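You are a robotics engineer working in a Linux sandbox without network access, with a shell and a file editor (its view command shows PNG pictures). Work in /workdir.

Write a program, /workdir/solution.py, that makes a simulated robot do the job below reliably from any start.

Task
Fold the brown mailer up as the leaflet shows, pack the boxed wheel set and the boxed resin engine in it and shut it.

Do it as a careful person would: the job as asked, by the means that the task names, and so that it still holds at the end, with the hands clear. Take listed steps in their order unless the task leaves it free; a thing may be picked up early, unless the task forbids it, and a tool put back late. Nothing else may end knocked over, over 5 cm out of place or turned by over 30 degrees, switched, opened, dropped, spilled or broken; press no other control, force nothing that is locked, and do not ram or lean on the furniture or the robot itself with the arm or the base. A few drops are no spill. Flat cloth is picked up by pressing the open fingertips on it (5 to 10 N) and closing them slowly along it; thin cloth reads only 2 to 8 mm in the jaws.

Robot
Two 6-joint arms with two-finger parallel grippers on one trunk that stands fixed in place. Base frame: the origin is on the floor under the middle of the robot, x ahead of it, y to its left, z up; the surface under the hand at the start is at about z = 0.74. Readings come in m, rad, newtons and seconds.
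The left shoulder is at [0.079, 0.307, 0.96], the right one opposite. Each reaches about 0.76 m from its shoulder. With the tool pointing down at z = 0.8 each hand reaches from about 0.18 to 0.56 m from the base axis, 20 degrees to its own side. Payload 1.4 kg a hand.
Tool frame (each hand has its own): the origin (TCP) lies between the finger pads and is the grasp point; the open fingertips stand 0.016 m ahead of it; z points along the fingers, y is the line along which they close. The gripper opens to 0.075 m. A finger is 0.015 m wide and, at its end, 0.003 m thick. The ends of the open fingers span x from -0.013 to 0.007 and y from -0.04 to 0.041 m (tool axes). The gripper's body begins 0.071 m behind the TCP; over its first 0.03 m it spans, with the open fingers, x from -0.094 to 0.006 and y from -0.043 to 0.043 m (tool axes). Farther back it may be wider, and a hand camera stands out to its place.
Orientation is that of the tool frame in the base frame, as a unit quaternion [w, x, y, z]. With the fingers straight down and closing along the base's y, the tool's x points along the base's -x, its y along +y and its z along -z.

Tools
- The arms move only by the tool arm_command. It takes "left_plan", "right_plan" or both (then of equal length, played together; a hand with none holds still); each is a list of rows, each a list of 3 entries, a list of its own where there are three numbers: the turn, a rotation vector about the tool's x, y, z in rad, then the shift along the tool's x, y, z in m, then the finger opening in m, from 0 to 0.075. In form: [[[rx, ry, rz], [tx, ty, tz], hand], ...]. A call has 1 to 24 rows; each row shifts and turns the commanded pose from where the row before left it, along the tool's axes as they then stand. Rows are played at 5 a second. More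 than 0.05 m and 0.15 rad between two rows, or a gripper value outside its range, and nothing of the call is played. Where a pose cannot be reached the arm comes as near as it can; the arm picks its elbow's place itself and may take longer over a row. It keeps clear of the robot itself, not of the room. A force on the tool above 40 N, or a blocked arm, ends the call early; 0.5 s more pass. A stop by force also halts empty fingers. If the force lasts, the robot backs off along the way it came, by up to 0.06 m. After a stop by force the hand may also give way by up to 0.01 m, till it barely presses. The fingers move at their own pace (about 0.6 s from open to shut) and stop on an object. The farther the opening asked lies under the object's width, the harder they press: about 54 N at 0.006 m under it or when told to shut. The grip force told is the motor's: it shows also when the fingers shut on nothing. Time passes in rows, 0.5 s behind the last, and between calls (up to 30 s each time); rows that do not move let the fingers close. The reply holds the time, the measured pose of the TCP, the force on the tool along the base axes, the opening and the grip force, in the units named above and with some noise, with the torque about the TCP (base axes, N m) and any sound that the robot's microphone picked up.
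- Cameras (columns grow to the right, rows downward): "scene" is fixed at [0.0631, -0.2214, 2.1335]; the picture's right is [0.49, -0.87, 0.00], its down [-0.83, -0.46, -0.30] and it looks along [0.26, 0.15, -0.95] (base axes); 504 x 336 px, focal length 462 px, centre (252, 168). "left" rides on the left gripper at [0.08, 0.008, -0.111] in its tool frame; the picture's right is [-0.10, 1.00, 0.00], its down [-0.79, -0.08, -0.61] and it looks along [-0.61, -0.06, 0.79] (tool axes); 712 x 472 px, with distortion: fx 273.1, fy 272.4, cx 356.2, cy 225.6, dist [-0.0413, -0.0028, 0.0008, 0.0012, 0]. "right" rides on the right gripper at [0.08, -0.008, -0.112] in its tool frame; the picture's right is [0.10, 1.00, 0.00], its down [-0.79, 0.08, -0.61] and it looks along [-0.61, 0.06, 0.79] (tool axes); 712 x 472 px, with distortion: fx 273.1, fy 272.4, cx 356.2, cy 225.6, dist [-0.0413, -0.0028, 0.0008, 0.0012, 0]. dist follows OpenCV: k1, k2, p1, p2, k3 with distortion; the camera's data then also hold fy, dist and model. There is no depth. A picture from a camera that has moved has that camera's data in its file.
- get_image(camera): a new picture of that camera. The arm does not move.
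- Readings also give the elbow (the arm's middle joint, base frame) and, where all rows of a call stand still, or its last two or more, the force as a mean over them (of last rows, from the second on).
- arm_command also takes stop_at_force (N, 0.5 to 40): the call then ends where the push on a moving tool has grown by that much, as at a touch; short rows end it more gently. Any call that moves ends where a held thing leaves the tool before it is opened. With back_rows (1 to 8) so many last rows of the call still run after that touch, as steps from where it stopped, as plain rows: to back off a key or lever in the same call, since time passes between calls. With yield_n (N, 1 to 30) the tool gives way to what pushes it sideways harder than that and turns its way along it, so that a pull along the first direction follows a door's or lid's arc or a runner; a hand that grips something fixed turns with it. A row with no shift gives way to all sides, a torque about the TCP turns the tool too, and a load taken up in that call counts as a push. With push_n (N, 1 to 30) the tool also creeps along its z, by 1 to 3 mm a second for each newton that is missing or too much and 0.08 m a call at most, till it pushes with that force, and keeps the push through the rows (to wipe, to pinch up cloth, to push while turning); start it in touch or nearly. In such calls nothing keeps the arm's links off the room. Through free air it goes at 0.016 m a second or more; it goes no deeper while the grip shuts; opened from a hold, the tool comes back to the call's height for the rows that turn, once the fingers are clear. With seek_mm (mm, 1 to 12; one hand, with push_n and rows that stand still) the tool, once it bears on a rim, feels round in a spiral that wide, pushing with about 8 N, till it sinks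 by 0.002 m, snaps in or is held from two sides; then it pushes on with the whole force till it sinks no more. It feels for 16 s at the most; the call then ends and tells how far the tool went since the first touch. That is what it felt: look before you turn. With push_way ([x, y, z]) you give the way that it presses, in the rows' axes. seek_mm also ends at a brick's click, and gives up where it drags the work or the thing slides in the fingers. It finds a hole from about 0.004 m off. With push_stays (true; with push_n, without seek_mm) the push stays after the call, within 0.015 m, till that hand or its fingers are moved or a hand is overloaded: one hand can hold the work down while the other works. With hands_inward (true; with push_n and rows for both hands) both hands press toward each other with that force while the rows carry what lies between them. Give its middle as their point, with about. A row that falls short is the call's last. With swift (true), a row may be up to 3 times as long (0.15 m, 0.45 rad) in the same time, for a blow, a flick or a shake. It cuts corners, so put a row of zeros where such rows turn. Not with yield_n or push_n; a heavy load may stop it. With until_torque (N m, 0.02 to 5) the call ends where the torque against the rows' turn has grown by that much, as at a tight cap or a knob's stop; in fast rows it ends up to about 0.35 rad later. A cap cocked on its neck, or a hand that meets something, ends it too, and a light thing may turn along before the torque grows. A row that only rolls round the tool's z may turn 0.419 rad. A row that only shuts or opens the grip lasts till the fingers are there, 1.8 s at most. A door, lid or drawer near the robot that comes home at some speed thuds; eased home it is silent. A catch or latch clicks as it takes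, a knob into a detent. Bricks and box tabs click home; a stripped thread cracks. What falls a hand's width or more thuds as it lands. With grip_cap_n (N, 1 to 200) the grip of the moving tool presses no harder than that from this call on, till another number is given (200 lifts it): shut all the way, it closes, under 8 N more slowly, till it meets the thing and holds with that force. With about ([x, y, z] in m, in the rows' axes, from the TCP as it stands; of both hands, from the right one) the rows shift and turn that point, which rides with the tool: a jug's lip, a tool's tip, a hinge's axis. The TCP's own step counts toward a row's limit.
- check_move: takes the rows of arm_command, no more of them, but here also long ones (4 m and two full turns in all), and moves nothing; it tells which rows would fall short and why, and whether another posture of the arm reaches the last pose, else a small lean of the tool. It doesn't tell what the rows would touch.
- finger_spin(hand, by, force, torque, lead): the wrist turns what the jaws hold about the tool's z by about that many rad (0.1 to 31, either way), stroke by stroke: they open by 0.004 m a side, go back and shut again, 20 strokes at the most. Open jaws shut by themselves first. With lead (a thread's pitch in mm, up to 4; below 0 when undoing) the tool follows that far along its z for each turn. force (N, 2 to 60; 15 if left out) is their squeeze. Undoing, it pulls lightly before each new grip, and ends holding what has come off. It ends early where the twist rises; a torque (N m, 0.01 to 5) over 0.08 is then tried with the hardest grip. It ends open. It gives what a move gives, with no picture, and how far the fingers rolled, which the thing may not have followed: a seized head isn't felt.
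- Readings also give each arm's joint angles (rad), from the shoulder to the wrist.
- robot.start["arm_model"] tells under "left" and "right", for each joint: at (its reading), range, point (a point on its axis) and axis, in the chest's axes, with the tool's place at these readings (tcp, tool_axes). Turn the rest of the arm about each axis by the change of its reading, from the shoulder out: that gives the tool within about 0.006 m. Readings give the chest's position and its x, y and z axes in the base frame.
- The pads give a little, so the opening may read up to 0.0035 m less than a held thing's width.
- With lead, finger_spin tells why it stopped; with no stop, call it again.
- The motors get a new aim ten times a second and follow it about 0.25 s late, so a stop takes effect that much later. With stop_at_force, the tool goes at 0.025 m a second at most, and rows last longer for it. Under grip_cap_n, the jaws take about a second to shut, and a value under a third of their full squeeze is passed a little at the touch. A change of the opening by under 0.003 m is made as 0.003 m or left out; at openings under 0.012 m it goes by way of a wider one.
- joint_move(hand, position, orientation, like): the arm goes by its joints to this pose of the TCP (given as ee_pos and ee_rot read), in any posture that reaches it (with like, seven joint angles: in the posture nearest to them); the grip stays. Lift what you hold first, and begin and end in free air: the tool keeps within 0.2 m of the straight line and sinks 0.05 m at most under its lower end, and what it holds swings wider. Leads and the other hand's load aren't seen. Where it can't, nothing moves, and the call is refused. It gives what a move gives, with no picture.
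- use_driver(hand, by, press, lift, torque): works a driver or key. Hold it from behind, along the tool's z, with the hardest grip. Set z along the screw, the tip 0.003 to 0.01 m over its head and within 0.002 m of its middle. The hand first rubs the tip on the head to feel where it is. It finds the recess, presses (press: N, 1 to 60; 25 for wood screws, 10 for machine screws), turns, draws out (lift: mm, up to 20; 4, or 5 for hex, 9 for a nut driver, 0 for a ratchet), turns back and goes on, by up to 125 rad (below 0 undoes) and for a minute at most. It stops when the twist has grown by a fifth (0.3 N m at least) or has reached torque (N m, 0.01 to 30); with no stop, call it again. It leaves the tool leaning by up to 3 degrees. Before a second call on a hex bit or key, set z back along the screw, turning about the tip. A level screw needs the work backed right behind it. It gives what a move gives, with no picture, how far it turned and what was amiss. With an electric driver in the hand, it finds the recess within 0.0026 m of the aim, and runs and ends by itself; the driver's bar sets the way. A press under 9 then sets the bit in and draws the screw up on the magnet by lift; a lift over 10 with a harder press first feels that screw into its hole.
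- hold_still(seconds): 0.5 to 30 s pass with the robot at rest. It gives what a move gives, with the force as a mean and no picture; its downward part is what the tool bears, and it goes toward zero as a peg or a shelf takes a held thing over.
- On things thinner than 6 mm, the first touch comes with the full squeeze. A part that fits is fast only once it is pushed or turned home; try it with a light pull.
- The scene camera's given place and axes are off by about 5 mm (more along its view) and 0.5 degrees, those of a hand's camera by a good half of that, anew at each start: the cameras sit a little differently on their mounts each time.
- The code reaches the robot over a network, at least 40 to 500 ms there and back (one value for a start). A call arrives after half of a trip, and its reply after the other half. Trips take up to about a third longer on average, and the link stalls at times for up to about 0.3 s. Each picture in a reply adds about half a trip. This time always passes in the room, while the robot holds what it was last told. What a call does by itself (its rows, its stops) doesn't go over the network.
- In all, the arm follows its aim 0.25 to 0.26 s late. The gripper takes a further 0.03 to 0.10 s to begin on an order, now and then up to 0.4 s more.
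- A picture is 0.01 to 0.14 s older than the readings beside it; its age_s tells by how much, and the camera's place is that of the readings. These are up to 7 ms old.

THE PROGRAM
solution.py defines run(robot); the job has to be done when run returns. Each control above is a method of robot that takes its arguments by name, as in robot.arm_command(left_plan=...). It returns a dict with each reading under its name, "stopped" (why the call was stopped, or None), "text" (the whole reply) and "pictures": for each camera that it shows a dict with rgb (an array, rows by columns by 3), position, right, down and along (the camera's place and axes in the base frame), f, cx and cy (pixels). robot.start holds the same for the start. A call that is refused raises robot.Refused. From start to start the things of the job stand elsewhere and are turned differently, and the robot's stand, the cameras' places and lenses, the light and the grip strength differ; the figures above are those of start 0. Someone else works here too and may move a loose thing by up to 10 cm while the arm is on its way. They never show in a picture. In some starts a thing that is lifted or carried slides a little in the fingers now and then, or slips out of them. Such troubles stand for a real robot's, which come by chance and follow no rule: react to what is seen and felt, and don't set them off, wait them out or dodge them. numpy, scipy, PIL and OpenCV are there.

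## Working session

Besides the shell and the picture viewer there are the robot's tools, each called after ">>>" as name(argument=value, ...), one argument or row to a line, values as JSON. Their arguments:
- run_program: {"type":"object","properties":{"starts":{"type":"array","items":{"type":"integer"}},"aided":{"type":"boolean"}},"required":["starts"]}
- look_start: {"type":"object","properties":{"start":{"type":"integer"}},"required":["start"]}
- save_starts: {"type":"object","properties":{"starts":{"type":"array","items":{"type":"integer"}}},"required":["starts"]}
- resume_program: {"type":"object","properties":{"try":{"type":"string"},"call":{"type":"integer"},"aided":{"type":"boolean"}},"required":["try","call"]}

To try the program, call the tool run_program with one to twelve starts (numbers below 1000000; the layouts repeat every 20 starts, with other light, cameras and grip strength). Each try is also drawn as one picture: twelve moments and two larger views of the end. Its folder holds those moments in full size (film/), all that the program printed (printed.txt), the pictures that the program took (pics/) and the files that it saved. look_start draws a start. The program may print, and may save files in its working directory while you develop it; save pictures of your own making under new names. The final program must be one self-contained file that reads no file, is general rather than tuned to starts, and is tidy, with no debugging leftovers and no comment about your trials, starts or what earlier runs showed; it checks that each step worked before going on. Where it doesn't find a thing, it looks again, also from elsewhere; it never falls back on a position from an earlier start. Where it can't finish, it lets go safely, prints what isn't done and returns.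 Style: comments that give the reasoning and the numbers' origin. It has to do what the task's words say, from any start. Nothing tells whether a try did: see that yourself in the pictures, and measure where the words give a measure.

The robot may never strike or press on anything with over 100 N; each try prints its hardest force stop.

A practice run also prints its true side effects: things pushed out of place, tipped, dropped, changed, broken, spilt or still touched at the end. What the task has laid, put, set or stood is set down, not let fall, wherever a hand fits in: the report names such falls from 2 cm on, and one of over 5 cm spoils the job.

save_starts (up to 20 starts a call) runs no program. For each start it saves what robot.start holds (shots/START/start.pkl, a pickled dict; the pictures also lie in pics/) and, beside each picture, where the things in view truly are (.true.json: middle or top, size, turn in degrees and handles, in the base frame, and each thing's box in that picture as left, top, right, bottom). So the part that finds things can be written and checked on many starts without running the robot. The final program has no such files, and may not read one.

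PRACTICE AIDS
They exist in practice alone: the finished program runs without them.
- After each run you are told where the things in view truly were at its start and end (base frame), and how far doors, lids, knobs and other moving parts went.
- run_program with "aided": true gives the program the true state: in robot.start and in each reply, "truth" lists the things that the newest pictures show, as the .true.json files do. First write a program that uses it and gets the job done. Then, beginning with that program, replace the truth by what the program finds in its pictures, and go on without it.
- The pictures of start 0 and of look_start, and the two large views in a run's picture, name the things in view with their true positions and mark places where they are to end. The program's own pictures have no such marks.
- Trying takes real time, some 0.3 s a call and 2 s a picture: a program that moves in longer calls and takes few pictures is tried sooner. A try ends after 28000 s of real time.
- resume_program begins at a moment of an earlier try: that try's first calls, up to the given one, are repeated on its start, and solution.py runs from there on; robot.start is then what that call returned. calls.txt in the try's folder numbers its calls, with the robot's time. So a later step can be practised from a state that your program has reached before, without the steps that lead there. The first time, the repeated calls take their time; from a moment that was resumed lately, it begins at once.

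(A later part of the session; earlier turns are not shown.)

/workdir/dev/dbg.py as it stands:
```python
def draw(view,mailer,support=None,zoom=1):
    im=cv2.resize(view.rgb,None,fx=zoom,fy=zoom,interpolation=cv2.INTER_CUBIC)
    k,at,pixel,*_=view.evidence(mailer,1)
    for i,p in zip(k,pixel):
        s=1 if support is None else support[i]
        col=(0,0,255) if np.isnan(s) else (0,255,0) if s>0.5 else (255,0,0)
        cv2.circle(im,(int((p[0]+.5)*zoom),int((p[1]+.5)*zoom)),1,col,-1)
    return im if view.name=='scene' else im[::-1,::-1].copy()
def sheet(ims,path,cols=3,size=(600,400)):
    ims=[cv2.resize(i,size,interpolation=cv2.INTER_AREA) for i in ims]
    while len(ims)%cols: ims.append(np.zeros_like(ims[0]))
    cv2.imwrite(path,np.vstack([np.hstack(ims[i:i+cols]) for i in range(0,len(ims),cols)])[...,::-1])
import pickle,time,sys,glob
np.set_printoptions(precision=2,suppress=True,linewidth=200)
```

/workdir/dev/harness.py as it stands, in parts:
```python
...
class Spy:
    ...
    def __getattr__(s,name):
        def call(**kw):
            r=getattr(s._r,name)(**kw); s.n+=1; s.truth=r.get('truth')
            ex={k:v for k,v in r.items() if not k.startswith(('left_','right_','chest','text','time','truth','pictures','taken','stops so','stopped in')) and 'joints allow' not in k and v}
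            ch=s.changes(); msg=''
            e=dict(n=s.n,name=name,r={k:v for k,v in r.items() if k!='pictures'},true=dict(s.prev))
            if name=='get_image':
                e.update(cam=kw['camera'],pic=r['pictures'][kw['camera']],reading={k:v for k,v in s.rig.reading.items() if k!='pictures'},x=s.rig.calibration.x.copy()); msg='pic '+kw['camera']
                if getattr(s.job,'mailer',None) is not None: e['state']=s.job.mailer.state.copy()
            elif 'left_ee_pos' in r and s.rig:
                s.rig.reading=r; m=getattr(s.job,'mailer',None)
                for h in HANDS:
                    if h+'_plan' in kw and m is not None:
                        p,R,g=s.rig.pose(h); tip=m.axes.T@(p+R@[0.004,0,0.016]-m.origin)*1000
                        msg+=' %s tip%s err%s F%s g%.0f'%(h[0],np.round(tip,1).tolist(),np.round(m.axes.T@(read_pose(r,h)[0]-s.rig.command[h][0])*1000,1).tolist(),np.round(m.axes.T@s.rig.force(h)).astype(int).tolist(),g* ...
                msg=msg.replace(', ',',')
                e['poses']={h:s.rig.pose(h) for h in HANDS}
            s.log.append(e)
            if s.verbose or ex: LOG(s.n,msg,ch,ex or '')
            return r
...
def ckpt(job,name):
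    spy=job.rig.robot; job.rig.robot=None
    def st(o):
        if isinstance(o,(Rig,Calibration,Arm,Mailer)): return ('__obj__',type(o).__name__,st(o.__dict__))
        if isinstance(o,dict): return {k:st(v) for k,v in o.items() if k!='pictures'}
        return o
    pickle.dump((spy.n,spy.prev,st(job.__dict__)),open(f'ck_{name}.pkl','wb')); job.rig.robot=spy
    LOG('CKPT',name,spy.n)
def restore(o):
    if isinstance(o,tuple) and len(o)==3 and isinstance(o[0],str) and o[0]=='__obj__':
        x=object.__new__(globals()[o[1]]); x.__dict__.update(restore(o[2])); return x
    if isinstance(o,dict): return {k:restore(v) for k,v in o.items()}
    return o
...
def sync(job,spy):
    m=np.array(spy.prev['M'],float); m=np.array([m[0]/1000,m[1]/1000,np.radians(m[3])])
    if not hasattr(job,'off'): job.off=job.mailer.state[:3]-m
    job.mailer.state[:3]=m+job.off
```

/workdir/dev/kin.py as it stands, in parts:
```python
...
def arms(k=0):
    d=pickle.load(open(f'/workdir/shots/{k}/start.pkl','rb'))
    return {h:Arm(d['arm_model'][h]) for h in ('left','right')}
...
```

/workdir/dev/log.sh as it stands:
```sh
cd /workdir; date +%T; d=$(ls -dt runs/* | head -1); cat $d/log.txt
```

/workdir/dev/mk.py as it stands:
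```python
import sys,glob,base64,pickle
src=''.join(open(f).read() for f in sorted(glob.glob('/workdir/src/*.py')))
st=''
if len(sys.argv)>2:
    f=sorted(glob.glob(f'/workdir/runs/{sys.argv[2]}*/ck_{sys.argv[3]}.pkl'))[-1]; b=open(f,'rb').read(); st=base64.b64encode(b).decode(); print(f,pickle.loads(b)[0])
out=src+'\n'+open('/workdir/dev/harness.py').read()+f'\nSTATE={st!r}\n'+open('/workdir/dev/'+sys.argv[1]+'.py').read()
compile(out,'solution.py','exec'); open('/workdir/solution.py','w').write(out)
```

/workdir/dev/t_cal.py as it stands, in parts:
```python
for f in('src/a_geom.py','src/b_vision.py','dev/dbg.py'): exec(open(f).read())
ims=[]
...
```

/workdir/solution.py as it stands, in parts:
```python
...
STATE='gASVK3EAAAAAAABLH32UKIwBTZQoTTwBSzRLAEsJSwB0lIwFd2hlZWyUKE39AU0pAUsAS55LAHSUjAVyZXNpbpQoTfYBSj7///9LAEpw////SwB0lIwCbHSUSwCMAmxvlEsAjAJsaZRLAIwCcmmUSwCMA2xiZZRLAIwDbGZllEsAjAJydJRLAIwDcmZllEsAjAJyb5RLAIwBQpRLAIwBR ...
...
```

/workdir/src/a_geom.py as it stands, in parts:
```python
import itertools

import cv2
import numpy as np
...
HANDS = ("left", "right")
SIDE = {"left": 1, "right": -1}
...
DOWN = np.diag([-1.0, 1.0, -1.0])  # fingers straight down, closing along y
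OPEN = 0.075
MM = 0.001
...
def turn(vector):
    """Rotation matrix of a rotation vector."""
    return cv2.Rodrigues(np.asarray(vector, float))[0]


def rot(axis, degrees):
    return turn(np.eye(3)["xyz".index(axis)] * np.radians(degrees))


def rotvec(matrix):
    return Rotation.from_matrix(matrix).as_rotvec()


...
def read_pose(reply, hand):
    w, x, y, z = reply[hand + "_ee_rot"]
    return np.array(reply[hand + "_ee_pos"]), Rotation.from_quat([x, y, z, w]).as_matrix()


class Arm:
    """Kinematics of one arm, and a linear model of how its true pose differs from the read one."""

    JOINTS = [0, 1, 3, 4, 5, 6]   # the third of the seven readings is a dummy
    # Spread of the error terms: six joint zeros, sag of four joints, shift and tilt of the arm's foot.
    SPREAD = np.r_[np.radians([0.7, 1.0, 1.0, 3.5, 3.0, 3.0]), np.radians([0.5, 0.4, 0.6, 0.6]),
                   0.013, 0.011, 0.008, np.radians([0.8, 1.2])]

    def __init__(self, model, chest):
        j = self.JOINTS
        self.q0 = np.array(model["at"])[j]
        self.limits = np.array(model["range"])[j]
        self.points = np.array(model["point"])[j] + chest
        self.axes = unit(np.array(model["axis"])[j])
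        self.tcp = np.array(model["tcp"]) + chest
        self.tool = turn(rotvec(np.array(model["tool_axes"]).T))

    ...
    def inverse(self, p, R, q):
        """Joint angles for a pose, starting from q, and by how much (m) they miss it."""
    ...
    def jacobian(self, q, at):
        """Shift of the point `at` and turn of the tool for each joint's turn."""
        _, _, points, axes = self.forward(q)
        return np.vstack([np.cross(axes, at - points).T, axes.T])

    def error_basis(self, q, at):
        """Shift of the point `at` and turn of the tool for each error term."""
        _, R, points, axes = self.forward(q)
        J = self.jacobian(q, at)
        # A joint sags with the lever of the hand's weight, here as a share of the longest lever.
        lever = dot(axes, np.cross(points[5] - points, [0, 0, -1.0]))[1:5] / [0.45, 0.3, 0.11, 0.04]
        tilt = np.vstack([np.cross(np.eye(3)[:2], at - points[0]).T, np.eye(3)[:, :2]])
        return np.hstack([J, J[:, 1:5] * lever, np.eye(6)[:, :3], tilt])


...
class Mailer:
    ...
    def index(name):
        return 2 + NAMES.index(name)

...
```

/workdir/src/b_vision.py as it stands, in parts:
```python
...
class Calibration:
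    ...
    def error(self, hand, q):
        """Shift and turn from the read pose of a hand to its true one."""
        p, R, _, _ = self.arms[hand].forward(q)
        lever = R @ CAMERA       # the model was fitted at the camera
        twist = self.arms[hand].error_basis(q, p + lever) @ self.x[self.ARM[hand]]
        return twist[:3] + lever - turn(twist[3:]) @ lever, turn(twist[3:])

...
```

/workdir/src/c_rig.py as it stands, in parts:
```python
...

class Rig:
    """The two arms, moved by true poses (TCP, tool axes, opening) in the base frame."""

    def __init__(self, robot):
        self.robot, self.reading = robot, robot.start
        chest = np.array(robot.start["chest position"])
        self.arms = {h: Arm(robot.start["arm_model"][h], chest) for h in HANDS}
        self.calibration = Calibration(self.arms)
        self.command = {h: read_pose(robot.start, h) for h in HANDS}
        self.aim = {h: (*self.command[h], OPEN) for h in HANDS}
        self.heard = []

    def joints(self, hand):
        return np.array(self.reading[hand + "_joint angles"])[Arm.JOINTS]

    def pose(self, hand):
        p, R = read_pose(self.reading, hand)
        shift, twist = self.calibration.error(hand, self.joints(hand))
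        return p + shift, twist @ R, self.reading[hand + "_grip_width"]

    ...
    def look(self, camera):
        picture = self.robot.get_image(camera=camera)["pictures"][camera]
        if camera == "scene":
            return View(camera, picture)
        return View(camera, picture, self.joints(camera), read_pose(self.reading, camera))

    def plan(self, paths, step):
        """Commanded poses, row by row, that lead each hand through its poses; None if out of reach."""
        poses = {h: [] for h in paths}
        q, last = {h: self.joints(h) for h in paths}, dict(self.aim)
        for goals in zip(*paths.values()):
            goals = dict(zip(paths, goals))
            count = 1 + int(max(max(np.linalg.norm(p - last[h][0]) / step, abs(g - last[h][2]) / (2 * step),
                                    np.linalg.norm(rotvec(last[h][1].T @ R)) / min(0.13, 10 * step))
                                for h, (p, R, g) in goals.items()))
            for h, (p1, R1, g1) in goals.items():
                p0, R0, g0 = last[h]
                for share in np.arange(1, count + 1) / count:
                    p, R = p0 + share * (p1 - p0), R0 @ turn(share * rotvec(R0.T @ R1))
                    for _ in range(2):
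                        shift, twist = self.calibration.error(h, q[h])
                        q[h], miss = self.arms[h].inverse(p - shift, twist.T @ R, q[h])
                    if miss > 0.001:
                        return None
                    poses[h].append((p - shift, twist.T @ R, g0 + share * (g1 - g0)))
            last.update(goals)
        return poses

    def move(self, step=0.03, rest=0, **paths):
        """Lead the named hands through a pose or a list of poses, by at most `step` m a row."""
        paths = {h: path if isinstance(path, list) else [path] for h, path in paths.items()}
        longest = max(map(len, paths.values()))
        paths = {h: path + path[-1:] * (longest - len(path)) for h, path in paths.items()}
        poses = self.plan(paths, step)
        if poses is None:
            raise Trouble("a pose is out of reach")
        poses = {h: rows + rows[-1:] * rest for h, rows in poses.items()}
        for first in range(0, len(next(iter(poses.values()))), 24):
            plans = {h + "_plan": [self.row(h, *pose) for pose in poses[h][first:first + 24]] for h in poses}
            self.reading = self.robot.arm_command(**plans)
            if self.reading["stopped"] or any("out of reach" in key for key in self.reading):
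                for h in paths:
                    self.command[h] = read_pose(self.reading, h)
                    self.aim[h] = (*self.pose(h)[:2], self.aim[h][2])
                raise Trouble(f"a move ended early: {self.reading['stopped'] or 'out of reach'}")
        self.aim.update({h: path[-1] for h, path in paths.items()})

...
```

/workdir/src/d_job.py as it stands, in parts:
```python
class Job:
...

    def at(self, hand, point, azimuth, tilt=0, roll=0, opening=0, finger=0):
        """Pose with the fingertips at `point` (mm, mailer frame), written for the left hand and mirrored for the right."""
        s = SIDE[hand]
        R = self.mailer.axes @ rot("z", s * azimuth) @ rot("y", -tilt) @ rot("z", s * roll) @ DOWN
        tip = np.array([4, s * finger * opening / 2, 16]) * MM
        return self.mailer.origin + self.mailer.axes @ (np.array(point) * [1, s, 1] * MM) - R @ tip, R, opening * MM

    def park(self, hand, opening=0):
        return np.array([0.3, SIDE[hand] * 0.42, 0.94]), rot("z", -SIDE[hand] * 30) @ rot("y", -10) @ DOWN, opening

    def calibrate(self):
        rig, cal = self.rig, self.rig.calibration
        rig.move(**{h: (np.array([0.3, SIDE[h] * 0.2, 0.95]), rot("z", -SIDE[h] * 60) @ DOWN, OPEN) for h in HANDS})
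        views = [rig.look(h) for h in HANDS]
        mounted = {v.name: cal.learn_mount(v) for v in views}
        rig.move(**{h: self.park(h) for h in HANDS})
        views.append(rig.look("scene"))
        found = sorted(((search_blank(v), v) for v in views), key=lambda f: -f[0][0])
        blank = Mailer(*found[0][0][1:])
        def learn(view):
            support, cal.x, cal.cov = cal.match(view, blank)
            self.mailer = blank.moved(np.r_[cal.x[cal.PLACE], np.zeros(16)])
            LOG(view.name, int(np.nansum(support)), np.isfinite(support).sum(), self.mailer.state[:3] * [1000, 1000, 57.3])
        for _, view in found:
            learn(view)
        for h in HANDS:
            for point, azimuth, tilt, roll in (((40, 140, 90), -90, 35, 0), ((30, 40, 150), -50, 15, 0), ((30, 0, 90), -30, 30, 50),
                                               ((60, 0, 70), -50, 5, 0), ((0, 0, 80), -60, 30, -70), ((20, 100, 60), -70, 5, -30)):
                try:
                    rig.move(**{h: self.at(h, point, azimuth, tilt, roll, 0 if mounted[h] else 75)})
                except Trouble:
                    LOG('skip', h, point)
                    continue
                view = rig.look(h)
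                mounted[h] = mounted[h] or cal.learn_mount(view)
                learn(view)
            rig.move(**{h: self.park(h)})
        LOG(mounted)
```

```bash
cd /workdir; ls runs/010_start12 runs/010_start12/film runs/003_start16/film; cat dev/kin.py; python3 - <<'E'
import pickle
d=pickle.load(open('shots/16/start.pkl','rb'))
print(d.keys()); print(d['arm_model']['left'])
E
```

```text
runs/003_start16/film:
00_0s.png
01_0s.png
02_6s.png
03_6s.png
04_11s.png
05_11s.png
06_17s.png
07_17s.png
08_23s.png
09_23s.png
10_28s.png
11_28s.png

runs/010_start12:
calls.txt
film
film.png
log.pkl
log.txt
pics
printed.txt
solution.py

runs/010_start12/film:
00_48s.png
01_48s.png
02_52s.png
03_52s.png
04_52s.png
05_52s.png
06_57s.png
07_57s.png
08_57s.png
09_57s.png
10_61s.png
11_61s.png
import numpy as np, pickle
from scipy.spatial.transform import Rotation as Rot
class Arm:
    def __init__(s, m, chest=(0,0,0.96)):
        idx=[0,1,3,4,5,6]
        s.q0=np.array(m['at'])[idx]; s.rng=np.array(m['range'])[idx]
        s.pt=np.array(m['point'])[idx]+chest; s.ax=np.array(m['axis'])[idx]
        s.ax/=np.linalg.norm(s.ax,axis=1)[:,None]
        s.tcp=np.array(m['tcp'])+chest; s.R=np.array(m['tool_axes']).T
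    def fk(s,q,full=False):
        R=np.eye(3); t=np.zeros(3); P=[];A=[]
        for i in range(6):
            P.append(R@s.pt[i]+t); A.append(R@s.ax[i])
            a=s.ax[i]; th=q[i]-s.q0[i]
            K=np.array([[0,-a[2],a[1]],[a[2],0,-a[0]],[-a[1],a[0],0]])
            r=np.eye(3)+np.sin(th)*K+(1-np.cos(th))*K@K
            t=t+R@(s.pt[i]-r@s.pt[i]); R=R@r
        if full: return R@s.tcp+t,R@s.R,np.array(P),np.array(A)
        return R@s.tcp+t,R@s.R
    def ik(s,p,R,q=None,it=60):
        q=(s.q0 if q is None else np.array(q)).copy()
        for _ in range(it):
            p1,R1,P,A=s.fk(q,True)
            e=np.r_[p-p1,0.2*Rot.from_matrix(R@R1.T).as_rotvec()]
            if np.linalg.norm(e)<1e-4: break
            J=np.vstack([np.cross(A,p1-P).T,0.2*A.T])
            dq=np.linalg.solve(J.T@J+1e-4*np.eye(6),J.T@e)
            dq*=min(1,0.4/np.abs(dq).max())
            q=np.clip(q+dq,s.rng[:,0],s.rng[:,1])
        return q,np.linalg.norm(e)
def arms(k=0):
    d=pickle.load(open(f'/workdir/shots/{k}/start.pkl','rb'))
    return {h:Arm(d['arm_model'][h]) for h in ('left','right')}
if __name__=='__main__':
    A=arms()
    np.set_printoptions(precision=4,suppress=True)
    for k in range(1,5):
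        d=pickle.load(open(f'/workdir/shots/{k}/start.pkl','rb'))
        for h in A:
            q=np.array(d[h+'_joint angles'])[[0,1,3,4,5,6]]
            print(A[h].fk(q)[0]-d[h+'_ee_pos'])
    for h in A:
        p,R,P,Ax=A[h].fk(A[h].q0,True); print((P-p)@R, Ax@R)
dict_keys(['stopped', 'text', 'time', 'left_ee_pos', 'left_ee_rot', 'left_contact_force', 'left_ft_torque', 'left_grip_width', 'left_grasp_force', 'left_joint angles', 'left_elbow', 'right_ee_pos', 'right_ee_rot', 'right_contact_force', 'right_ft_torque', 'right_grip_width', 'right_grasp_force', 'right_joint angles', 'right_elbow', 'chest position', 'chest axes', 'pictures', 'arm_model'])
{'at': [-0.49096, 0.08622, 0.0, 1.64445, 1.40447, 1.58266, -0.48573], 'range': [[-2.58309, 3.01942], [-1.53589, 2.05949], [0.0, 0.0], [0.03491, 3.05433], [-1.53589, 1.53589], [0.03491, 3.10669], [-2.05949, 2.05949]], 'point': [[0.06, 0.3, -0.0409], [0.0777, 0.3094, 0.0], [0.0777, 0.3094, 0.0], [0.0977, 0.3201, 0.263], [0.3194, 0.4386, 0.2833], [0.3547, 0.4575, 0.2095], [0.3198, 0.4394, 0.174]], 'axis': [[0.0, 0.0, -1.0], [-0.4714, 0.8819, 0.0], [0.0, 0.0, 0.0], [-0.4714, 0.8819, 0.0], [-0.4714, 0.8819, 0.0], [0.8819, 0.4714, 0.0065], [-0.0001, -0.0136, 0.9999]], 'slides': [False, False, False, False, False, False, False], 'tcp': [0.2758, 0.4409, 0.043], 'tool_axes': [[-1.0, -0.0052, -0.0002], [-0.0052, 0.9999, 0.0136], [0.0001, 0.0136, -0.9999]]}
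```

View /workdir/runs/010_start12/film.png

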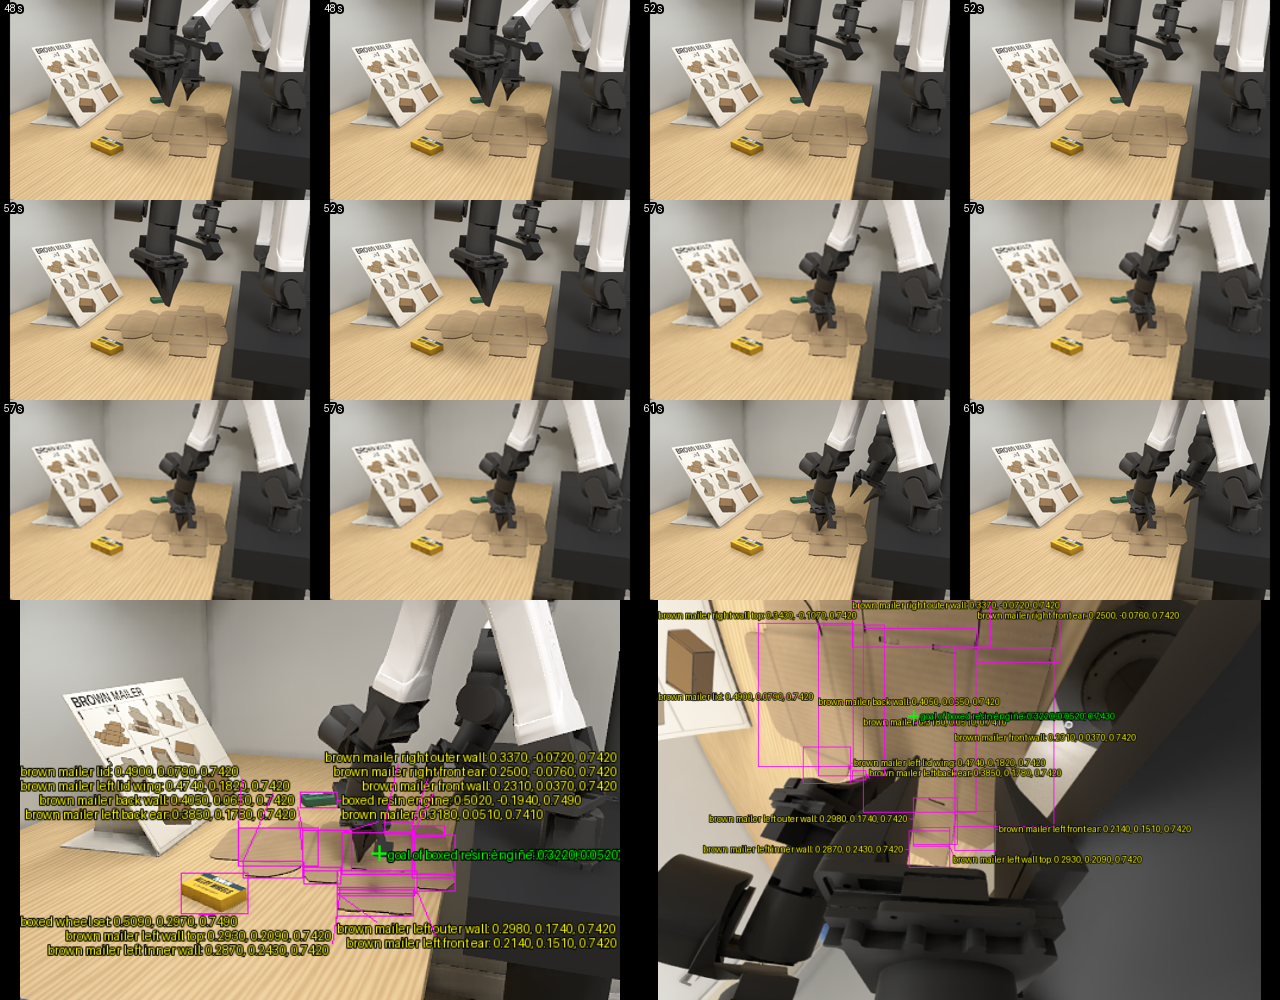

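```bash
cd /workdir; cat > dev/x1.py <<'E'
def experiment(job,spy):
    rig=job.rig; at=job.at
    if not STATE:
        job.calibrate(); rig.look('scene'); sync(job,spy); ckpt(job,'cal')
    spy.verbose=True
    rig.move(left=at('left',(30,70,16),-80,35)); rig.move(left=at('left',(30,70,-14),-80,35),step=0.005)
    P=lambda x,z,g=50,t=15:at('right',(x,55,z),0,t,-90,g,-1)
    A=lambda a,r,g=50,t=15:P(-56.5-r*np.cos(np.radians(a)),1.4+r*np.sin(np.radians(a)),g,t)
    rig.move(right=[P(-100,90),P(-130,50),P(-130,14)]); rig.move(right=P(-130,-4),step=0.005,rest=2)
    rig.move(right=P(-104,-4),step=0.004,rest=2)
    for a in(10,20,30,45,60): rig.move(right=A(a,48),step=0.003)
    rig.look('right'); rig.look('left'); rig.look('scene')
    rig.move(right=[A(30,50),P(-130,10)],step=0.008)
    rig.move(right=P(-130,10,0),rest=10)
    ckpt(job,'f60')
    for a in(75,90,105,120,140,160,175):
        rig.move(right=[A(b,50,0,5) for b in np.arange(15,a-10,15)]+[A(a-5,50,0,5)],step=0.012,rest=2)
        if a==90: rig.look('right'); rig.look('left'); rig.look('scene')
        rig.move(right=[A(b,50,0,5) for b in np.arange(15,a-10,15)][::-1],step=0.012,rest=2)
    rig.robot.hold_still(seconds=20)
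    rig.look('right'); rig.look('left'); rig.look('scene')
E
python3 dev/mk.py x1
```

```text
(no output)
```

>>> run_program(
  starts=[16],
  aided=true,
)

```text
start 16: the program ran to its end; ended at 154 s after 66 calls; force stops 0; side effects: swap mailer is still touched; picture: runs/011_start16/film.png
truly, at the start (base frame, m): brown mailer middle [0.39, -0.045, 0.741], turned -90.0 degrees; boxed wheel set middle [0.571, 0.189, 0.749], turned -130.0 degrees; brown mailer inside top [0.394, -0.045, 0.743], turned -90.0 degrees; boxed resin engine middle [0.573, -0.282, 0.749], turned -49.0 degrees; brown mailer right inner wall middle [0.39, -0.239, 0.741], turned to 0.0 degrees (shut 90.0, open 0.0); brown mailer right wall top middle [0.39, -0.205, 0.741], turned to 0.0 degrees (shut 90.0, open 0.0); brown mailer right front ear middle [0.303, -0.16, 0.741], turned to -0.0 degrees (shut 90.0, open 0.0); brown mailer left inner wall middle [0.389, 0.149, 0.741], turned to 0.0 degrees (shut 90.0, open 0.0); folded blue t-shirt middle [0.56, 0.653, 0.771], turned -89.0 degrees; brown mailer right outer wall middle [0.39, -0.17, 0.741], turned to -0.0 degrees (shut 90.0, open 0.0); folded blue t-shirt middle [0.563, 0.657, 0.75], turned -91.0 degrees; brown mailer left wall top middle [0.389, 0.115, 0.741], turned to 0.0 degrees (shut 90.0, open 0.0)
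truly, at the end (base frame, m): brown mailer middle [0.399, -0.049, 0.741], turned -90.0 degrees; boxed wheel set middle [0.571, 0.189, 0.749], turned -130.0 degrees; brown mailer inside top [0.403, -0.049, 0.743], turned -90.0 degrees; boxed resin engine middle [0.573, -0.282, 0.749], turned -49.0 degrees; brown mailer left outer wall middle [0.398, 0.076, 0.742], turned to 0.0 degrees (shut 90.0, open 0.0); brown mailer front wall middle [0.311, -0.05, 0.742], turned to 0.1 degrees (shut 90.0, open 0.0); brown mailer left back ear middle [0.485, 0.066, 0.742], turned to 0.0 degrees (shut 90.0, open 0.0); brown mailer right front ear middle [0.313, -0.165, 0.742], turned to 0.0 degrees (shut 90.0, open 0.0); brown mailer left wall top middle [0.398, 0.111, 0.742], turned to -0.0 degrees (shut 90.0, open 0.0); brown mailer back wall middle [0.487, -0.048, 0.741], turned to -0.0 degrees (shut 90.0, open 0.0); brown mailer left front ear middle [0.312, 0.065, 0.742], turned to -0.0 degrees (shut 90.0, open 0.0); brown mailer left inner wall middle [0.398, 0.145, 0.742], turned to -0.0 degrees (shut 90.0, open 0.0); brown mailer right outer wall middle [0.4, -0.174, 0.741], turned to -0.0 degrees (shut 90.0, open 0.0); brown mailer left lid wing middle [0.573, 0.057, 0.742], turned to 0.0 degrees (shut 90.0, open 0.0); brown mailer right wall top middle [0.4, -0.209, 0.741], turned to 0.0 degrees (shut 90.0, open 0.0); brown mailer lid middle [0.574, -0.048, 0.741], turned to 0.0 degrees (shut 90.0, open 0.0)
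truly, parts that move: brown mailer right inner wall turns from 90 (shut) to 0 (open) degrees: 0 at the start, 0 to 0 on the way, 0 at the end; brown mailer right wall top turns from 90 (shut) to 0 (open) degrees: 0 at the start, 0 to 0 on the way, 0 at the end; brown mailer right front ear turns from 90 (shut) to 0 (open) degrees: -0 at the start, -0 to -0 on the way, 0 at the end; brown mailer left inner wall turns from 90 (shut) to 0 (open) degrees: 0 at the start, 0 to 0 on the way, -0 at the end; brown mailer right outer wall turns from 90 (shut) to 0 (open) degrees: -0 at the start, -0 to -0 on the way, -0 at the end; brown mailer left wall top turns from 90 (shut) to 0 (open) degrees: 0 at the start, 0 to 0 on the way, -0 at the end; brown mailer left front ear turns from 90 (shut) to 0 (open) degrees: -0 at the start, -0 to -0 on the way, -0 at the end; brown mailer left outer wall turns from 90 (shut) to 0 (open) degrees: -0 at the start, -0 to -0 on the way, 0 at the end
```

```bash
sh /workdir/dev/log.sh
```

```text
09:39:35
scene 708 907 [392.3 -51.3   0.2]
right 500 707 [391.7 -45.3   0.2]
left 446 627 [395.7 -45.7   0. ]
left 573 884 [397.  -45.5  -0. ]
left 434 657 [397.  -45.6   0. ]
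left 367 565 [396.7 -45.4  -0. ]
skip left (60, 0, 70)
left 256 439 [396.3 -45.3  -0. ]
left 379 648 [396.6 -45.5  -0. ]
right 569 811 [396.2 -46.5  -0. ]
right 429 652 [396.1 -46.7  -0. ]
right 360 565 [395.9 -46.8  -0. ]
right 333 566 [396.1 -46.5  -0. ]
right 247 424 [396.4 -46.7   0. ]
right 382 646 [396.5 -46.8   0.1]
{'left': True, 'right': True}
CKPT cal 30
31  l tip[29.1,73.0,17.1] err[-1.0,2.8,1.3] F[-4,2,1] g0  
32  l tip[35.1,67.0,1.5] err[5.0,-2.9,15.1] F[-4,2,6] g0 M=(392,-48,0,0,0) 
33  r tip[-105.8,-53.8,23.4] err[0.1,1.1,3.0] F[1,0,1] g50  
34  r tip[-105.9,-54.3,6.0] err[0.0,0.6,3.6] F[0,-1,3] g50  
35  r tip[-103.2,-54.9,3.7] err[-22.3,-0.1,1.8] F[-7,0,7] g50  
36  r tip[-84.1,-56.0,14.2] err[-4.2,-1.1,-1.9] F[1,1,-1] g50 M=(395,-50,0,1,0) 
37  r tip[-81.8,-54.7,20.9] err[-4.2,0.2,-3.3] F[0,-1,-1] g50  
38  r tip[-79.2,-54.7,29.3] err[-5.0,0.2,-2.5] F[0,0,-2] g50  
39  r tip[-71.6,-55.7,37.8] err[-5.1,-0.7,-3.9] F[-1,-1,0] g50  
40  r tip[-60.4,-55.7,47.5] err[-3.9,-0.7,-1.8] F[0,0,0] g50  
41 pic right  
42 pic left  
43 pic scene  
44  r tip[-105.5,-55.4,18.7] err[0.4,-0.4,2.3] F[2,0,1] g50  
45  r tip[-131.7,-57.5,10.7] err[-1.5,-2.5,0.8] F[1,0,-1] g0  
CKPT f60 45
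46  r tip[-74.5,-55.6,49.6] err[-0.9,-0.5,1.2] F[-2,-1,0] g0  
47  r tip[-103.3,-54.6,18.5] err[1.4,0.3,4.2] F[1,-1,1] g0  
48  r tip[-63.0,-55.7,53.0] err[-2.2,-0.8,1.8] F[-1,-1,1] g0  
49 pic right  
50 pic left  
51 pic scene  
52  r tip[-103.9,-55.0,18.7] err[0.9,-0.0,4.4] F[0,0,1] g0  
53  r tip[-48.8,-55.0,52.7] err[-1.0,0.0,2.0] F[-2,-1,0] g0  
54  r tip[-104.6,-54.1,17.5] err[0.2,0.9,3.2] F[0,-1,1] g0  
55  r tip[-36.9,-56.1,49.1] err[-1.6,-1.1,2.4] F[-2,-1,0] g0  
56  r tip[-103.7,-54.3,17.0] err[1.1,0.6,2.7] F[0,1,1] g0  
57  r tip[-30.9,-56.2,39.4] err[-9.5,-1.2,2.7] F[-3,-1,1] g0 M=(396,-50,0,1,0) 
58  r tip[-105.2,-53.7,17.3] err[-0.3,1.1,3.1] F[1,0,1] g0  
59  r tip[-16.4,-56.0,24.0] err[-5.0,-1.1,1.6] F[-2,-1,2] g0 M=(398,-49,0,1,0) 
60  r tip[-104.6,-53.0,17.6] err[0.2,1.9,3.3] F[0,-1,0] g0 M=(398,-50,0,1,0) 
61  r tip[-11.2,-53.0,12.2] err[-3.8,1.8,2.2] F[-2,0,1] g0 M=(399,-49,0,0,0) 
62  r tip[-104.0,-54.6,18.0] err[0.8,0.4,3.7] F[1,0,1] g0  
63   
64 pic right  
65 pic left  
66 pic scene  
```

```bash
cd /workdir; ls runs | tail -3; sed -n 30,37p runs/011_start16/calls.txt | cut -c1-300; python3 - <<'E'
import pickle
L=pickle.load(open('runs/011_start16/log.pkl','rb'))
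e=[e for e in L if e['n']==35][0]
print(e['r']['text'])
print([t['name'] for t in e['r']['truth']])
E
```

```text
009_start12
010_start12
011_start16
30 51.5 s get_image
31 55.1 s arm_command
32 57.2 s arm_command
33 61.0 s arm_command
34 62.8 s arm_command
35 65.2 s arm_command
36 67.0 s arm_command
37 68.2 s arm_command
time: 65.2
left_ee_pos: [0.4246, 0.0327, 0.7536]
left_ee_rot: [0.209, 0.61, 0.737, -0.205]
left_contact_force: [-1.9, 2.9, 7.3]
left_mean force: [-2.57, 1.83, 6.51]
left_ft_torque: [0.08, -0.02, 0.04]
left_grip_width: 0.0
left_grasp_force: 42.6
left_joint angles: [0.525, 0.761, 0.0, 1.768, 0.234, 1.1, -0.766]
left_elbow: [0.235, 0.199, 1.151]
right_ee_pos: [0.2839, -0.0949, 0.7608]
right_ee_rot: [-0.061, 0.705, -0.704, 0.061]
right_contact_force: [-7.1, 0.3, 6.6]
right_mean force: [-7.6, -0.52, 6.78]
right_ft_torque: [0.07, 0.18, -0.03]
right_grip_width: 0.0504
right_grasp_force: 2.5
right_joint angles: [0.906, 0.501, 0.0, 2.183, 0.351, 1.707, -0.674]
right_elbow: [0.151, -0.1839, 1.1919]
right joints allow a turn about the tool's z of: [2.967, -1.396]
chest position: [-0.0001, -0.0, 0.9599]
chest axes: [[1.0, 0.0, 0.0003], [0.0, 1.0, -0.0001], [-0.0003, 0.0001, 1.0]]
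['brown mailer', 'boxed wheel set', 'brown mailer inside', 'boxed resin engine', 'brown mailer front wall', 'brown mailer left outer wall', 'brown mailer left back ear', 'brown mailer right front ear', 'brown mailer left wall top', 'brown mailer back wall', 'brown mailer left inner wall', 'brown mailer left front ear', 'brown mailer right outer wall', 'brown mailer left lid wing', 'brown mailer right wall top', 'brown mailer lid']
```

```bash
cd /workdir; cat > dev/load.py <<'E'
import glob,pickle,sys
exec(''.join(open(f).read() for f in sorted(glob.glob('/workdir/src/*.py'))))
STATE=''
exec(open('/workdir/dev/harness.py').read()); exec(open('/workdir/dev/dbg.py').read())
def load_job(run,name):
    n,prev,d=pickle.load(open(sorted(glob.glob(f'/workdir/runs/{run}*/ck_{name}.pkl'))[-1],'rb'))
    job=object.__new__(Job); job.__dict__.update(restore(d)); return job
def load_log(run): return pickle.load(open(sorted(glob.glob(f'/workdir/runs/{run}*/log.pkl'))[-1],'rb'))
E
python3 - <<'E'
exec(open('/workdir/dev/load.py').read())
np.set_printoptions(precision=3)
job=load_job('011','cal'); L={e['n']:e for e in load_log('011')}; rig=job.rig
for n,h,aim in((35,'left',job.at('left',(30,70,-14),-80,35)),(45,'left',job.at('left',(30,70,-14),-80,35)),(35,'right',job.at('right',(-104,55,-4),0,15,-90,50,-1)),(34,'right',job.at('right',(-130,55,-4),0,15,-90,50,-1)),(45,'right',job.at('right',(-130,55,10),0,15,-90,0,-1))):
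    rig.reading=r=L[n]['r']; q=rig.joints(h); rig.aim[h]=aim
    p,R,_=rig.plan({h:[aim]},0.03)[h][-1]
    qc,_=rig.arms[h].inverse(p,R,q); q2,_=rig.arms[h].inverse(*read_pose(r,h),q)
    J=rig.arms[h].jacobian(q,read_pose(r,h)[0]); tau=J.T@np.r_[r[h+'_mean force'],r[h+'_ft_torque']]
    print(n,h,'dq',q2-qc,'tau',tau,'K',np.round(tau/(q2-qc)))
E
```

```text
35 left dq [ 0.001 -0.033 -0.008  0.018  0.003  0.006] tau [-0.02  -2.124 -0.338  0.377 -0.213  0.13 ] K [-29.  64.  41.  21. -84.  21.]
45 left dq [-0.001 -0.031 -0.012  0.016 -0.003  0.004] tau [-0.242 -2.182 -0.29   0.393 -0.15   0.07 ] K [283.  71.  24.  25.  45.  17.]
35 right dq [ 0.023 -0.021  0.006  0.071 -0.059  0.025] tau [ 1.413 -0.824  1.216  1.329 -0.731  0.319] K [ 62.  40. 207.  19.  12.  13.]
34 right dq [-0.001 -0.012 -0.003  0.014 -0.004  0.001] tau [ 0.106 -1.287 -0.561  0.115  0.057 -0.008] K [-127.  109.  163.    8.  -15.  -10.]
45 right dq [-0.005 -0.008  0.005  0.009 -0.01  -0.007] tau [-0.076 -0.064 -0.44  -0.251  0.029 -0.076] K [ 14.   8. -83. -29.  -3.  11.]
```

```bash
cd /workdir; python3 - <<'E'
import re
s=open('src/c_rig.py').read()
s=s.replace('''self.aim = {h: (*self.command[h], OPEN) for h in HANDS}''','''self.aim = {h: Pose(*self.command[h], OPEN) for h in HANDS}''')
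s=s.replace('''        return p + shift, twist @ R, self.reading[hand + "_grip_width"]''','''        return Pose(p + shift, twist @ R, self.reading[hand + "_grip_width"])''')
a=s.index('    def plan('); b=s.index('    def move(')
s=s[:a]+'''    def plan(self, paths, step):
        """Commanded poses, row by row, that lead each hand through its poses; None if out of reach."""
        rows = {h: [] for h in paths}
        q, last = {h: self.joints(h) for h in paths}, dict(self.aim)
        for goals in zip(*paths.values()):
            goals = dict(zip(paths, goals))
            count = 1 + int(max(last[h].rows_to(goal, step) for h, goal in goals.items()))
            for (h, goal), i in itertools.product(goals.items(), range(count)):
                p, R, opening, push = last[h].toward(goal, (i + 1) / count)
                for _ in range(2):
                    shift, twist = self.calibration.error(h, q[h])
                    q[h], miss = self.arms[h].inverse(p - shift, twist.T @ R, q[h])
                if miss > 0.001:
                    return None
                give = self.arms[h].give(q[h], p - shift, push)
                rows[h].append((p - shift + give[:3], turn(give[3:]) @ twist.T @ R, opening))
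            last.update(goals)
        return rows

'''+s[b:]
s=s.replace('self.aim[h] = (*self.pose(h)[:2], self.aim[h][2])','self.aim[h] = Pose(*self.pose(h)[:2], self.aim[h].opening)')
s=s.replace('''class Rig:
    """The two arms, moved by true poses (TCP, tool axes, opening) in the base frame."""
''','''class Pose(NamedTuple):
    """TCP, tool axes and opening of a hand, and the force (N) that it is to push with there."""
    p: np.ndarray
    R: np.ndarray
    opening: float
    push: np.ndarray = np.zeros(3)

    def toward(self, other, share):
        p, _, opening, push = (a + share * (b - a) for a, b in zip(self, other))
        return Pose(p, self.R @ turn(share * rotvec(self.R.T @ other.R)), opening, push)

    def rows_to(self, other, step):
        return max(np.linalg.norm(other.p - self.p) / step, abs(other.opening - self.opening) / (2 * step),
                   np.linalg.norm(rotvec(self.R.T @ other.R)) / min(0.13, 10 * step),
                   np.linalg.norm(other.push - self.push) / min(4, 700 * step))


class Rig:
    """The two arms, moved by their true poses in the base frame."""
''')
open('src/c_rig.py','w').write(s)
s=open('src/a_geom.py').read()
s=s.replace('import itertools\n','import itertools\nfrom typing import NamedTuple\n')
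s=s.replace('''    def __init__(self, model, chest):''','''    STIFFNESS = np.array([80, 80, 80, 18, 12, 12])   # N m / rad: motor torque over the joint's lag

    def __init__(self, model, chest):''').replace('''np.radians([0.8, 1.2])]

    STIFF''','''np.radians([0.8, 1.2])]
    STIFF''')
s=s.replace('''    def error_basis(''','''    def give(self, q, at, force):
        """Shift and turn by which the command must lead the soft arm for it to push with `force`."""
        J = self.jacobian(q, at)
        return J @ (force @ J[:3] / self.STIFFNESS)

    def error_basis(''')
open('src/a_geom.py','w').write(s)
s=open('src/d_job.py').read()
s=s.replace('opening=0, finger=0):','opening=0, finger=0, push=(0, 0, 0)):')
s=s.replace('return self.mailer.origin + self.mailer.axes @ (np.array(point) * [1, s, 1] * MM) - R @ tip, R, opening * MM','axes = self.mailer.axes * [1, s, 1]\n        return Pose(self.mailer.origin + axes @ point * MM - R @ tip, R, opening * MM, axes @ push)')
s=s.replace('return np.array([0.3, SIDE[hand] * 0.42, 0.94]), rot("z", -SIDE[hand] * 30) @ rot("y", -10) @ DOWN, opening','return Pose(np.array([0.3, SIDE[hand] * 0.42, 0.94]), rot("z", -SIDE[hand] * 30) @ rot("y", -10) @ DOWN, opening)')
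s=s.replace('{h: (np.array([0.3, SIDE[h] * 0.2','{h: Pose(np.array([0.3, SIDE[h] * 0.2')
open('src/d_job.py','w').write(s)
s=open('dev/harness.py').read()
s=s.replace("p,R,g=s.rig.pose(h);","p,R,g,_=s.rig.pose(h);")
s=s.replace("e['poses']={h:s.rig.pose(h) for h in HANDS}","e['poses']={h:tuple(s.rig.pose(h)) for h in HANDS}; e['cmd']=dict(s.rig.command)")
s=s.replace("        if isinstance(o,dict): return {k:st(v)","        if isinstance(o,Pose): return tuple(o)\n        if isinstance(o,dict): return {k:st(v)")
s=s.replace("job.rig.robot=spy\n    else:","job.rig.robot=spy; job.rig.aim={h:Pose(*a) for h,a in job.rig.aim.items()}\n    else:")
open('dev/harness.py','w').write(s)
s=open('dev/load.py').read()
s=s.replace("job.__dict__.update(restore(d)); return job","job.__dict__.update(restore(d)); job.rig.aim={h:Pose(*a) for h,a in job.rig.aim.items()}; return job")
open('dev/load.py','w').write(s)
E
cat > dev/x1.py <<'E'
def experiment(job,spy):
    rig=job.rig; at=job.at
    spy.verbose=True
    rig.move(left=at('left',(30,70,16),-80,35)); rig.move(left=[at('left',(30,70,1),-80,35),at('left',(30,70,1),-80,35,push=(0,0,-18))],step=0.005,rest=2)
    rig.look('scene'); sync(job,spy)
    P=lambda x,z,g=50,t=3,f=(0,0,0):at('right',(x,55,z),0,t,-90,g,-1,f)
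    def A(a,r,g=50,t=3,f=0):
        c,s=np.cos(np.radians(a)),np.sin(np.radians(a)); return P(-56.5-r*c,1.4+r*s,g,t,(f*c,0,-f*s))
    rig.move(right=[P(-100,90),P(-126,50),P(-126,14)]); rig.move(right=[P(-126,0),P(-126,0,f=(0,0,-4))],step=0.004,rest=2)
    for f in (0,2,4):
        rig.move(right=P(-119,0,f=(f,0,-3)),step=0.004,rest=2)
    for a in(3,6,10,20,30,45,60): rig.move(right=A(a,63,t=3+a/4,f=4),step=0.003)
    rig.look('right'); rig.look('left'); rig.look('scene')
    if spy.prev['F']<10: return
    rig.move(right=[A(60,80),P(-140,60),P(-140,10)],step=0.01)
    rig.move(right=P(-130,10,0),rest=10)
    ckpt(job,'f60')
    for a in(75,90,105,120,140,160,175):
        rig.move(right=[A(b,50,0,5) for b in np.arange(15,a-10,15)]+[A(a-5,50,0,5)],step=0.012,rest=2)
        if a==90: rig.look('right'); rig.look('left'); rig.look('scene')
        rig.move(right=[A(b,50,0,5) for b in np.arange(15,a-10,15)][::-1],step=0.012,rest=2)
    rig.robot.hold_still(seconds=20)
    rig.look('right'); rig.look('left'); rig.look('scene')
E
python3 dev/mk.py x1 011 cal
```

```text
/workdir/runs/011_start16/ck_cal.pkl 30
```

>>> resume_program(
  try="011_start16",
  call=30,
  aided=true,
)

```text
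start 16: the program ran to its end; ended at 78 s after 18 calls; force stops 0; side effects: swap mailer is still touched; picture: runs/012_start16/film.png
truly, at the start (base frame, m): brown mailer middle [0.39, -0.045, 0.741], turned -90.0 degrees; boxed wheel set middle [0.571, 0.189, 0.749], turned -130.0 degrees; brown mailer inside top [0.394, -0.045, 0.743], turned -90.0 degrees; boxed resin engine middle [0.573, -0.282, 0.749], turned -49.0 degrees; brown mailer right inner wall middle [0.39, -0.239, 0.741], turned to 0.0 degrees (shut 90.0, open 0.0); brown mailer right wall top middle [0.39, -0.205, 0.741], turned to 0.0 degrees (shut 90.0, open 0.0); brown mailer right front ear middle [0.303, -0.16, 0.741], turned to -0.0 degrees (shut 90.0, open 0.0); brown mailer left inner wall middle [0.389, 0.149, 0.741], turned to 0.0 degrees (shut 90.0, open 0.0); folded blue t-shirt middle [0.56, 0.653, 0.771], turned -89.0 degrees; brown mailer right outer wall middle [0.39, -0.17, 0.741], turned to -0.0 degrees (shut 90.0, open 0.0); folded blue t-shirt middle [0.563, 0.657, 0.75], turned -91.0 degrees; brown mailer left wall top middle [0.389, 0.115, 0.741], turned to 0.0 degrees (shut 90.0, open 0.0)
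truly, at the end (base frame, m): brown mailer middle [0.391, -0.046, 0.741], turned -89.0 degrees; boxed wheel set middle [0.571, 0.189, 0.749], turned -130.0 degrees; brown mailer inside top [0.395, -0.046, 0.743], turned -89.0 degrees; boxed resin engine middle [0.573, -0.282, 0.749], turned -49.0 degrees; brown mailer left outer wall middle [0.389, 0.079, 0.742], turned to 0.0 degrees (shut 90.0, open 0.0); brown mailer left back ear middle [0.476, 0.07, 0.742], turned to 0.0 degrees (shut 90.0, open 0.0); brown mailer left wall top middle [0.388, 0.113, 0.742], turned to -0.0 degrees (shut 90.0, open 0.0); brown mailer front wall middle [0.304, -0.048, 0.742], turned to 1.2 degrees (shut 90.0, open 0.0); brown mailer right front ear middle [0.307, -0.163, 0.742], turned to 0.0 degrees (shut 90.0, open 0.0); brown mailer back wall middle [0.48, -0.045, 0.741], turned to 0.0 degrees (shut 90.0, open 0.0); brown mailer left inner wall middle [0.388, 0.148, 0.742], turned to -0.0 degrees (shut 90.0, open 0.0); brown mailer left front ear middle [0.303, 0.067, 0.742], turned to 0.0 degrees (shut 90.0, open 0.0); brown mailer right outer wall middle [0.394, -0.171, 0.742], turned to -0.0 degrees (shut 90.0, open 0.0); brown mailer left lid wing middle [0.564, 0.062, 0.742], turned to 0.0 degrees (shut 90.0, open 0.0); brown mailer right wall top middle [0.394, -0.206, 0.742], turned to 0.0 degrees (shut 90.0, open 0.0); brown mailer lid middle [0.566, -0.043, 0.742], turned to -0.0 degrees (shut 90.0, open 0.0)
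truly, parts that move: brown mailer right inner wall turns from 90 (shut) to 0 (open) degrees: 0 at the start, 0 to 0 on the way, 0 at the end; brown mailer right wall top turns from 90 (shut) to 0 (open) degrees: 0 at the start, 0 to 0 on the way, 0 at the end; brown mailer right front ear turns from 90 (shut) to 0 (open) degrees: -0 at the start, -0 to -0 on the way, 0 at the end; brown mailer left inner wall turns from 90 (shut) to 0 (open) degrees: 0 at the start, 0 to 0 on the way, -0 at the end; brown mailer right outer wall turns from 90 (shut) to 0 (open) degrees: -0 at the start, -0 to -0 on the way, -0 at the end; brown mailer left wall top turns from 90 (shut) to 0 (open) degrees: 0 at the start, 0 to 0 on the way, -0 at the end; brown mailer left front ear turns from 90 (shut) to 0 (open) degrees: -0 at the start, -0 to -0 on the way, 0 at the end; brown mailer left outer wall turns from 90 (shut) to 0 (open) degrees: -0 at the start, -0 to -0 on the way, 0 at the end
```

```bash
sh /workdir/dev/log.sh
```

```text
09:50:11
31  l tip[29.1,72.9,17.1] err[-1.0,2.8,1.1] F[-5,3,2] g0  
32  l tip[29.2,73.8,-0.4] err[38.8,-32.3,58.2] F[-5,5,23] g0  
33 pic scene  
34  r tip[-100.4,-53.9,17.9] err[0.6,1.0,2.6] F[-1,1,1] g50  
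35  r tip[-103.1,-55.8,0.2] err[2.5,1.3,4.5] F[0,0,4] g50  
36  r tip[-101.9,-56.8,0.6] err[-4.1,-0.2,3.7] F[-2,0,3] g50  
37  r tip[-94.4,-55.1,0.5] err[-6.2,-1.0,1.3] F[-2,-1,1] g50  
38  r tip[-93.5,-55.6,0.7] err[-14.5,-3.9,-0.8] F[-3,-1,1] g50  
39  r tip[-91.6,-56.9,5.2] err[-15.3,-6.5,-5.6] F[0,0,-2] g50 M=(391,-46,0,1,0) F=2 
40  r tip[-81.3,-52.7,12.2] err[-5.1,-2.2,-2.1] F[1,1,0] g50 F=1 
41  r tip[-77.9,-51.3,17.7] err[-1.7,-0.6,-1.1] F[1,1,0] g50  
42  r tip[-76.1,-52.2,28.6] err[-0.2,-0.6,-0.9] F[0,0,-2] g50  
43  r tip[-75.3,-53.5,37.8] err[-0.9,-0.8,-1.5] F[1,0,-1] g50  
44  r tip[-69.9,-53.7,51.0] err[-0.0,0.6,-0.4] F[4,3,-1] g50  
45  r tip[-64.7,-55.3,58.4] err[-1.8,0.5,-1.5] F[-1,-1,-2] g50  
46 pic right  
47 pic left  
48 pic scene  
```

```bash
cd /workdir; cat > dev/x1.py <<'E'
def experiment(job,spy):
    rig=job.rig; at=job.at
    rig.move(left=at('left',(30,70,16),-80,35)); rig.move(left=[at('left',(30,70,1),-80,35),at('left',(30,70,1),-80,35,push=(0,0,-18))],step=0.005,rest=2)
    spy.verbose=True
    P=lambda x,z,g=50,t=3,f=(0,0,0):at('right',(x,55,z),0,t,-90,g,-1,f)
    def A(a,r,g=50,t=3,f=0):
        c,s=np.cos(np.radians(a)),np.sin(np.radians(a)); return P(-56.5-r*c,r*s,g,t,(f*c,0,-f*s))
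    for t,F in((3,8),(18,8),(18,12)):
        rig.look('scene'); sync(job,spy)
        rig.move(right=[P(-100,90),P(-126,50,t=t),P(-126,14,t=t)]); rig.move(right=[P(-126,0,t=t),P(-126,0,t=t,f=(0,0,-5))],step=0.004,rest=2)
        rig.move(right=P(-119,0,t=t,f=(F,0,-5)),step=0.004,rest=2)
        rig.look('right')
        for a in(0,3,6,10,20,30,45,60):
            rig.move(right=A(a,63,t=t,f=F),step=0.002)
            if a in (6,30): rig.look('right')
            if spy.prev['F']<a-8: break
        else: break
    rig.look('right'); rig.look('left'); rig.look('scene')
    if spy.prev['F']<10: return
    rig.move(right=[A(60,80),P(-140,60),P(-140,10)],step=0.01)
    rig.move(right=P(-130,10,0),rest=10)
    ckpt(job,'f60')
    for a in(75,90,105,120,140,160,175):
        rig.move(right=[A(b,50,0,5) for b in np.arange(15,a-10,15)]+[A(a-5,50,0,5)],step=0.012,rest=2)
        if a==90: rig.look('right'); rig.look('left'); rig.look('scene')
        rig.move(right=[A(b,50,0,5) for b in np.arange(15,a-10,15)][::-1],step=0.012,rest=2)
    rig.robot.hold_still(seconds=20)
    rig.look('right'); rig.look('left'); rig.look('scene')
E
python3 dev/mk.py x1 011 cal
```

```text
/workdir/runs/011_start16/ck_cal.pkl 30
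```

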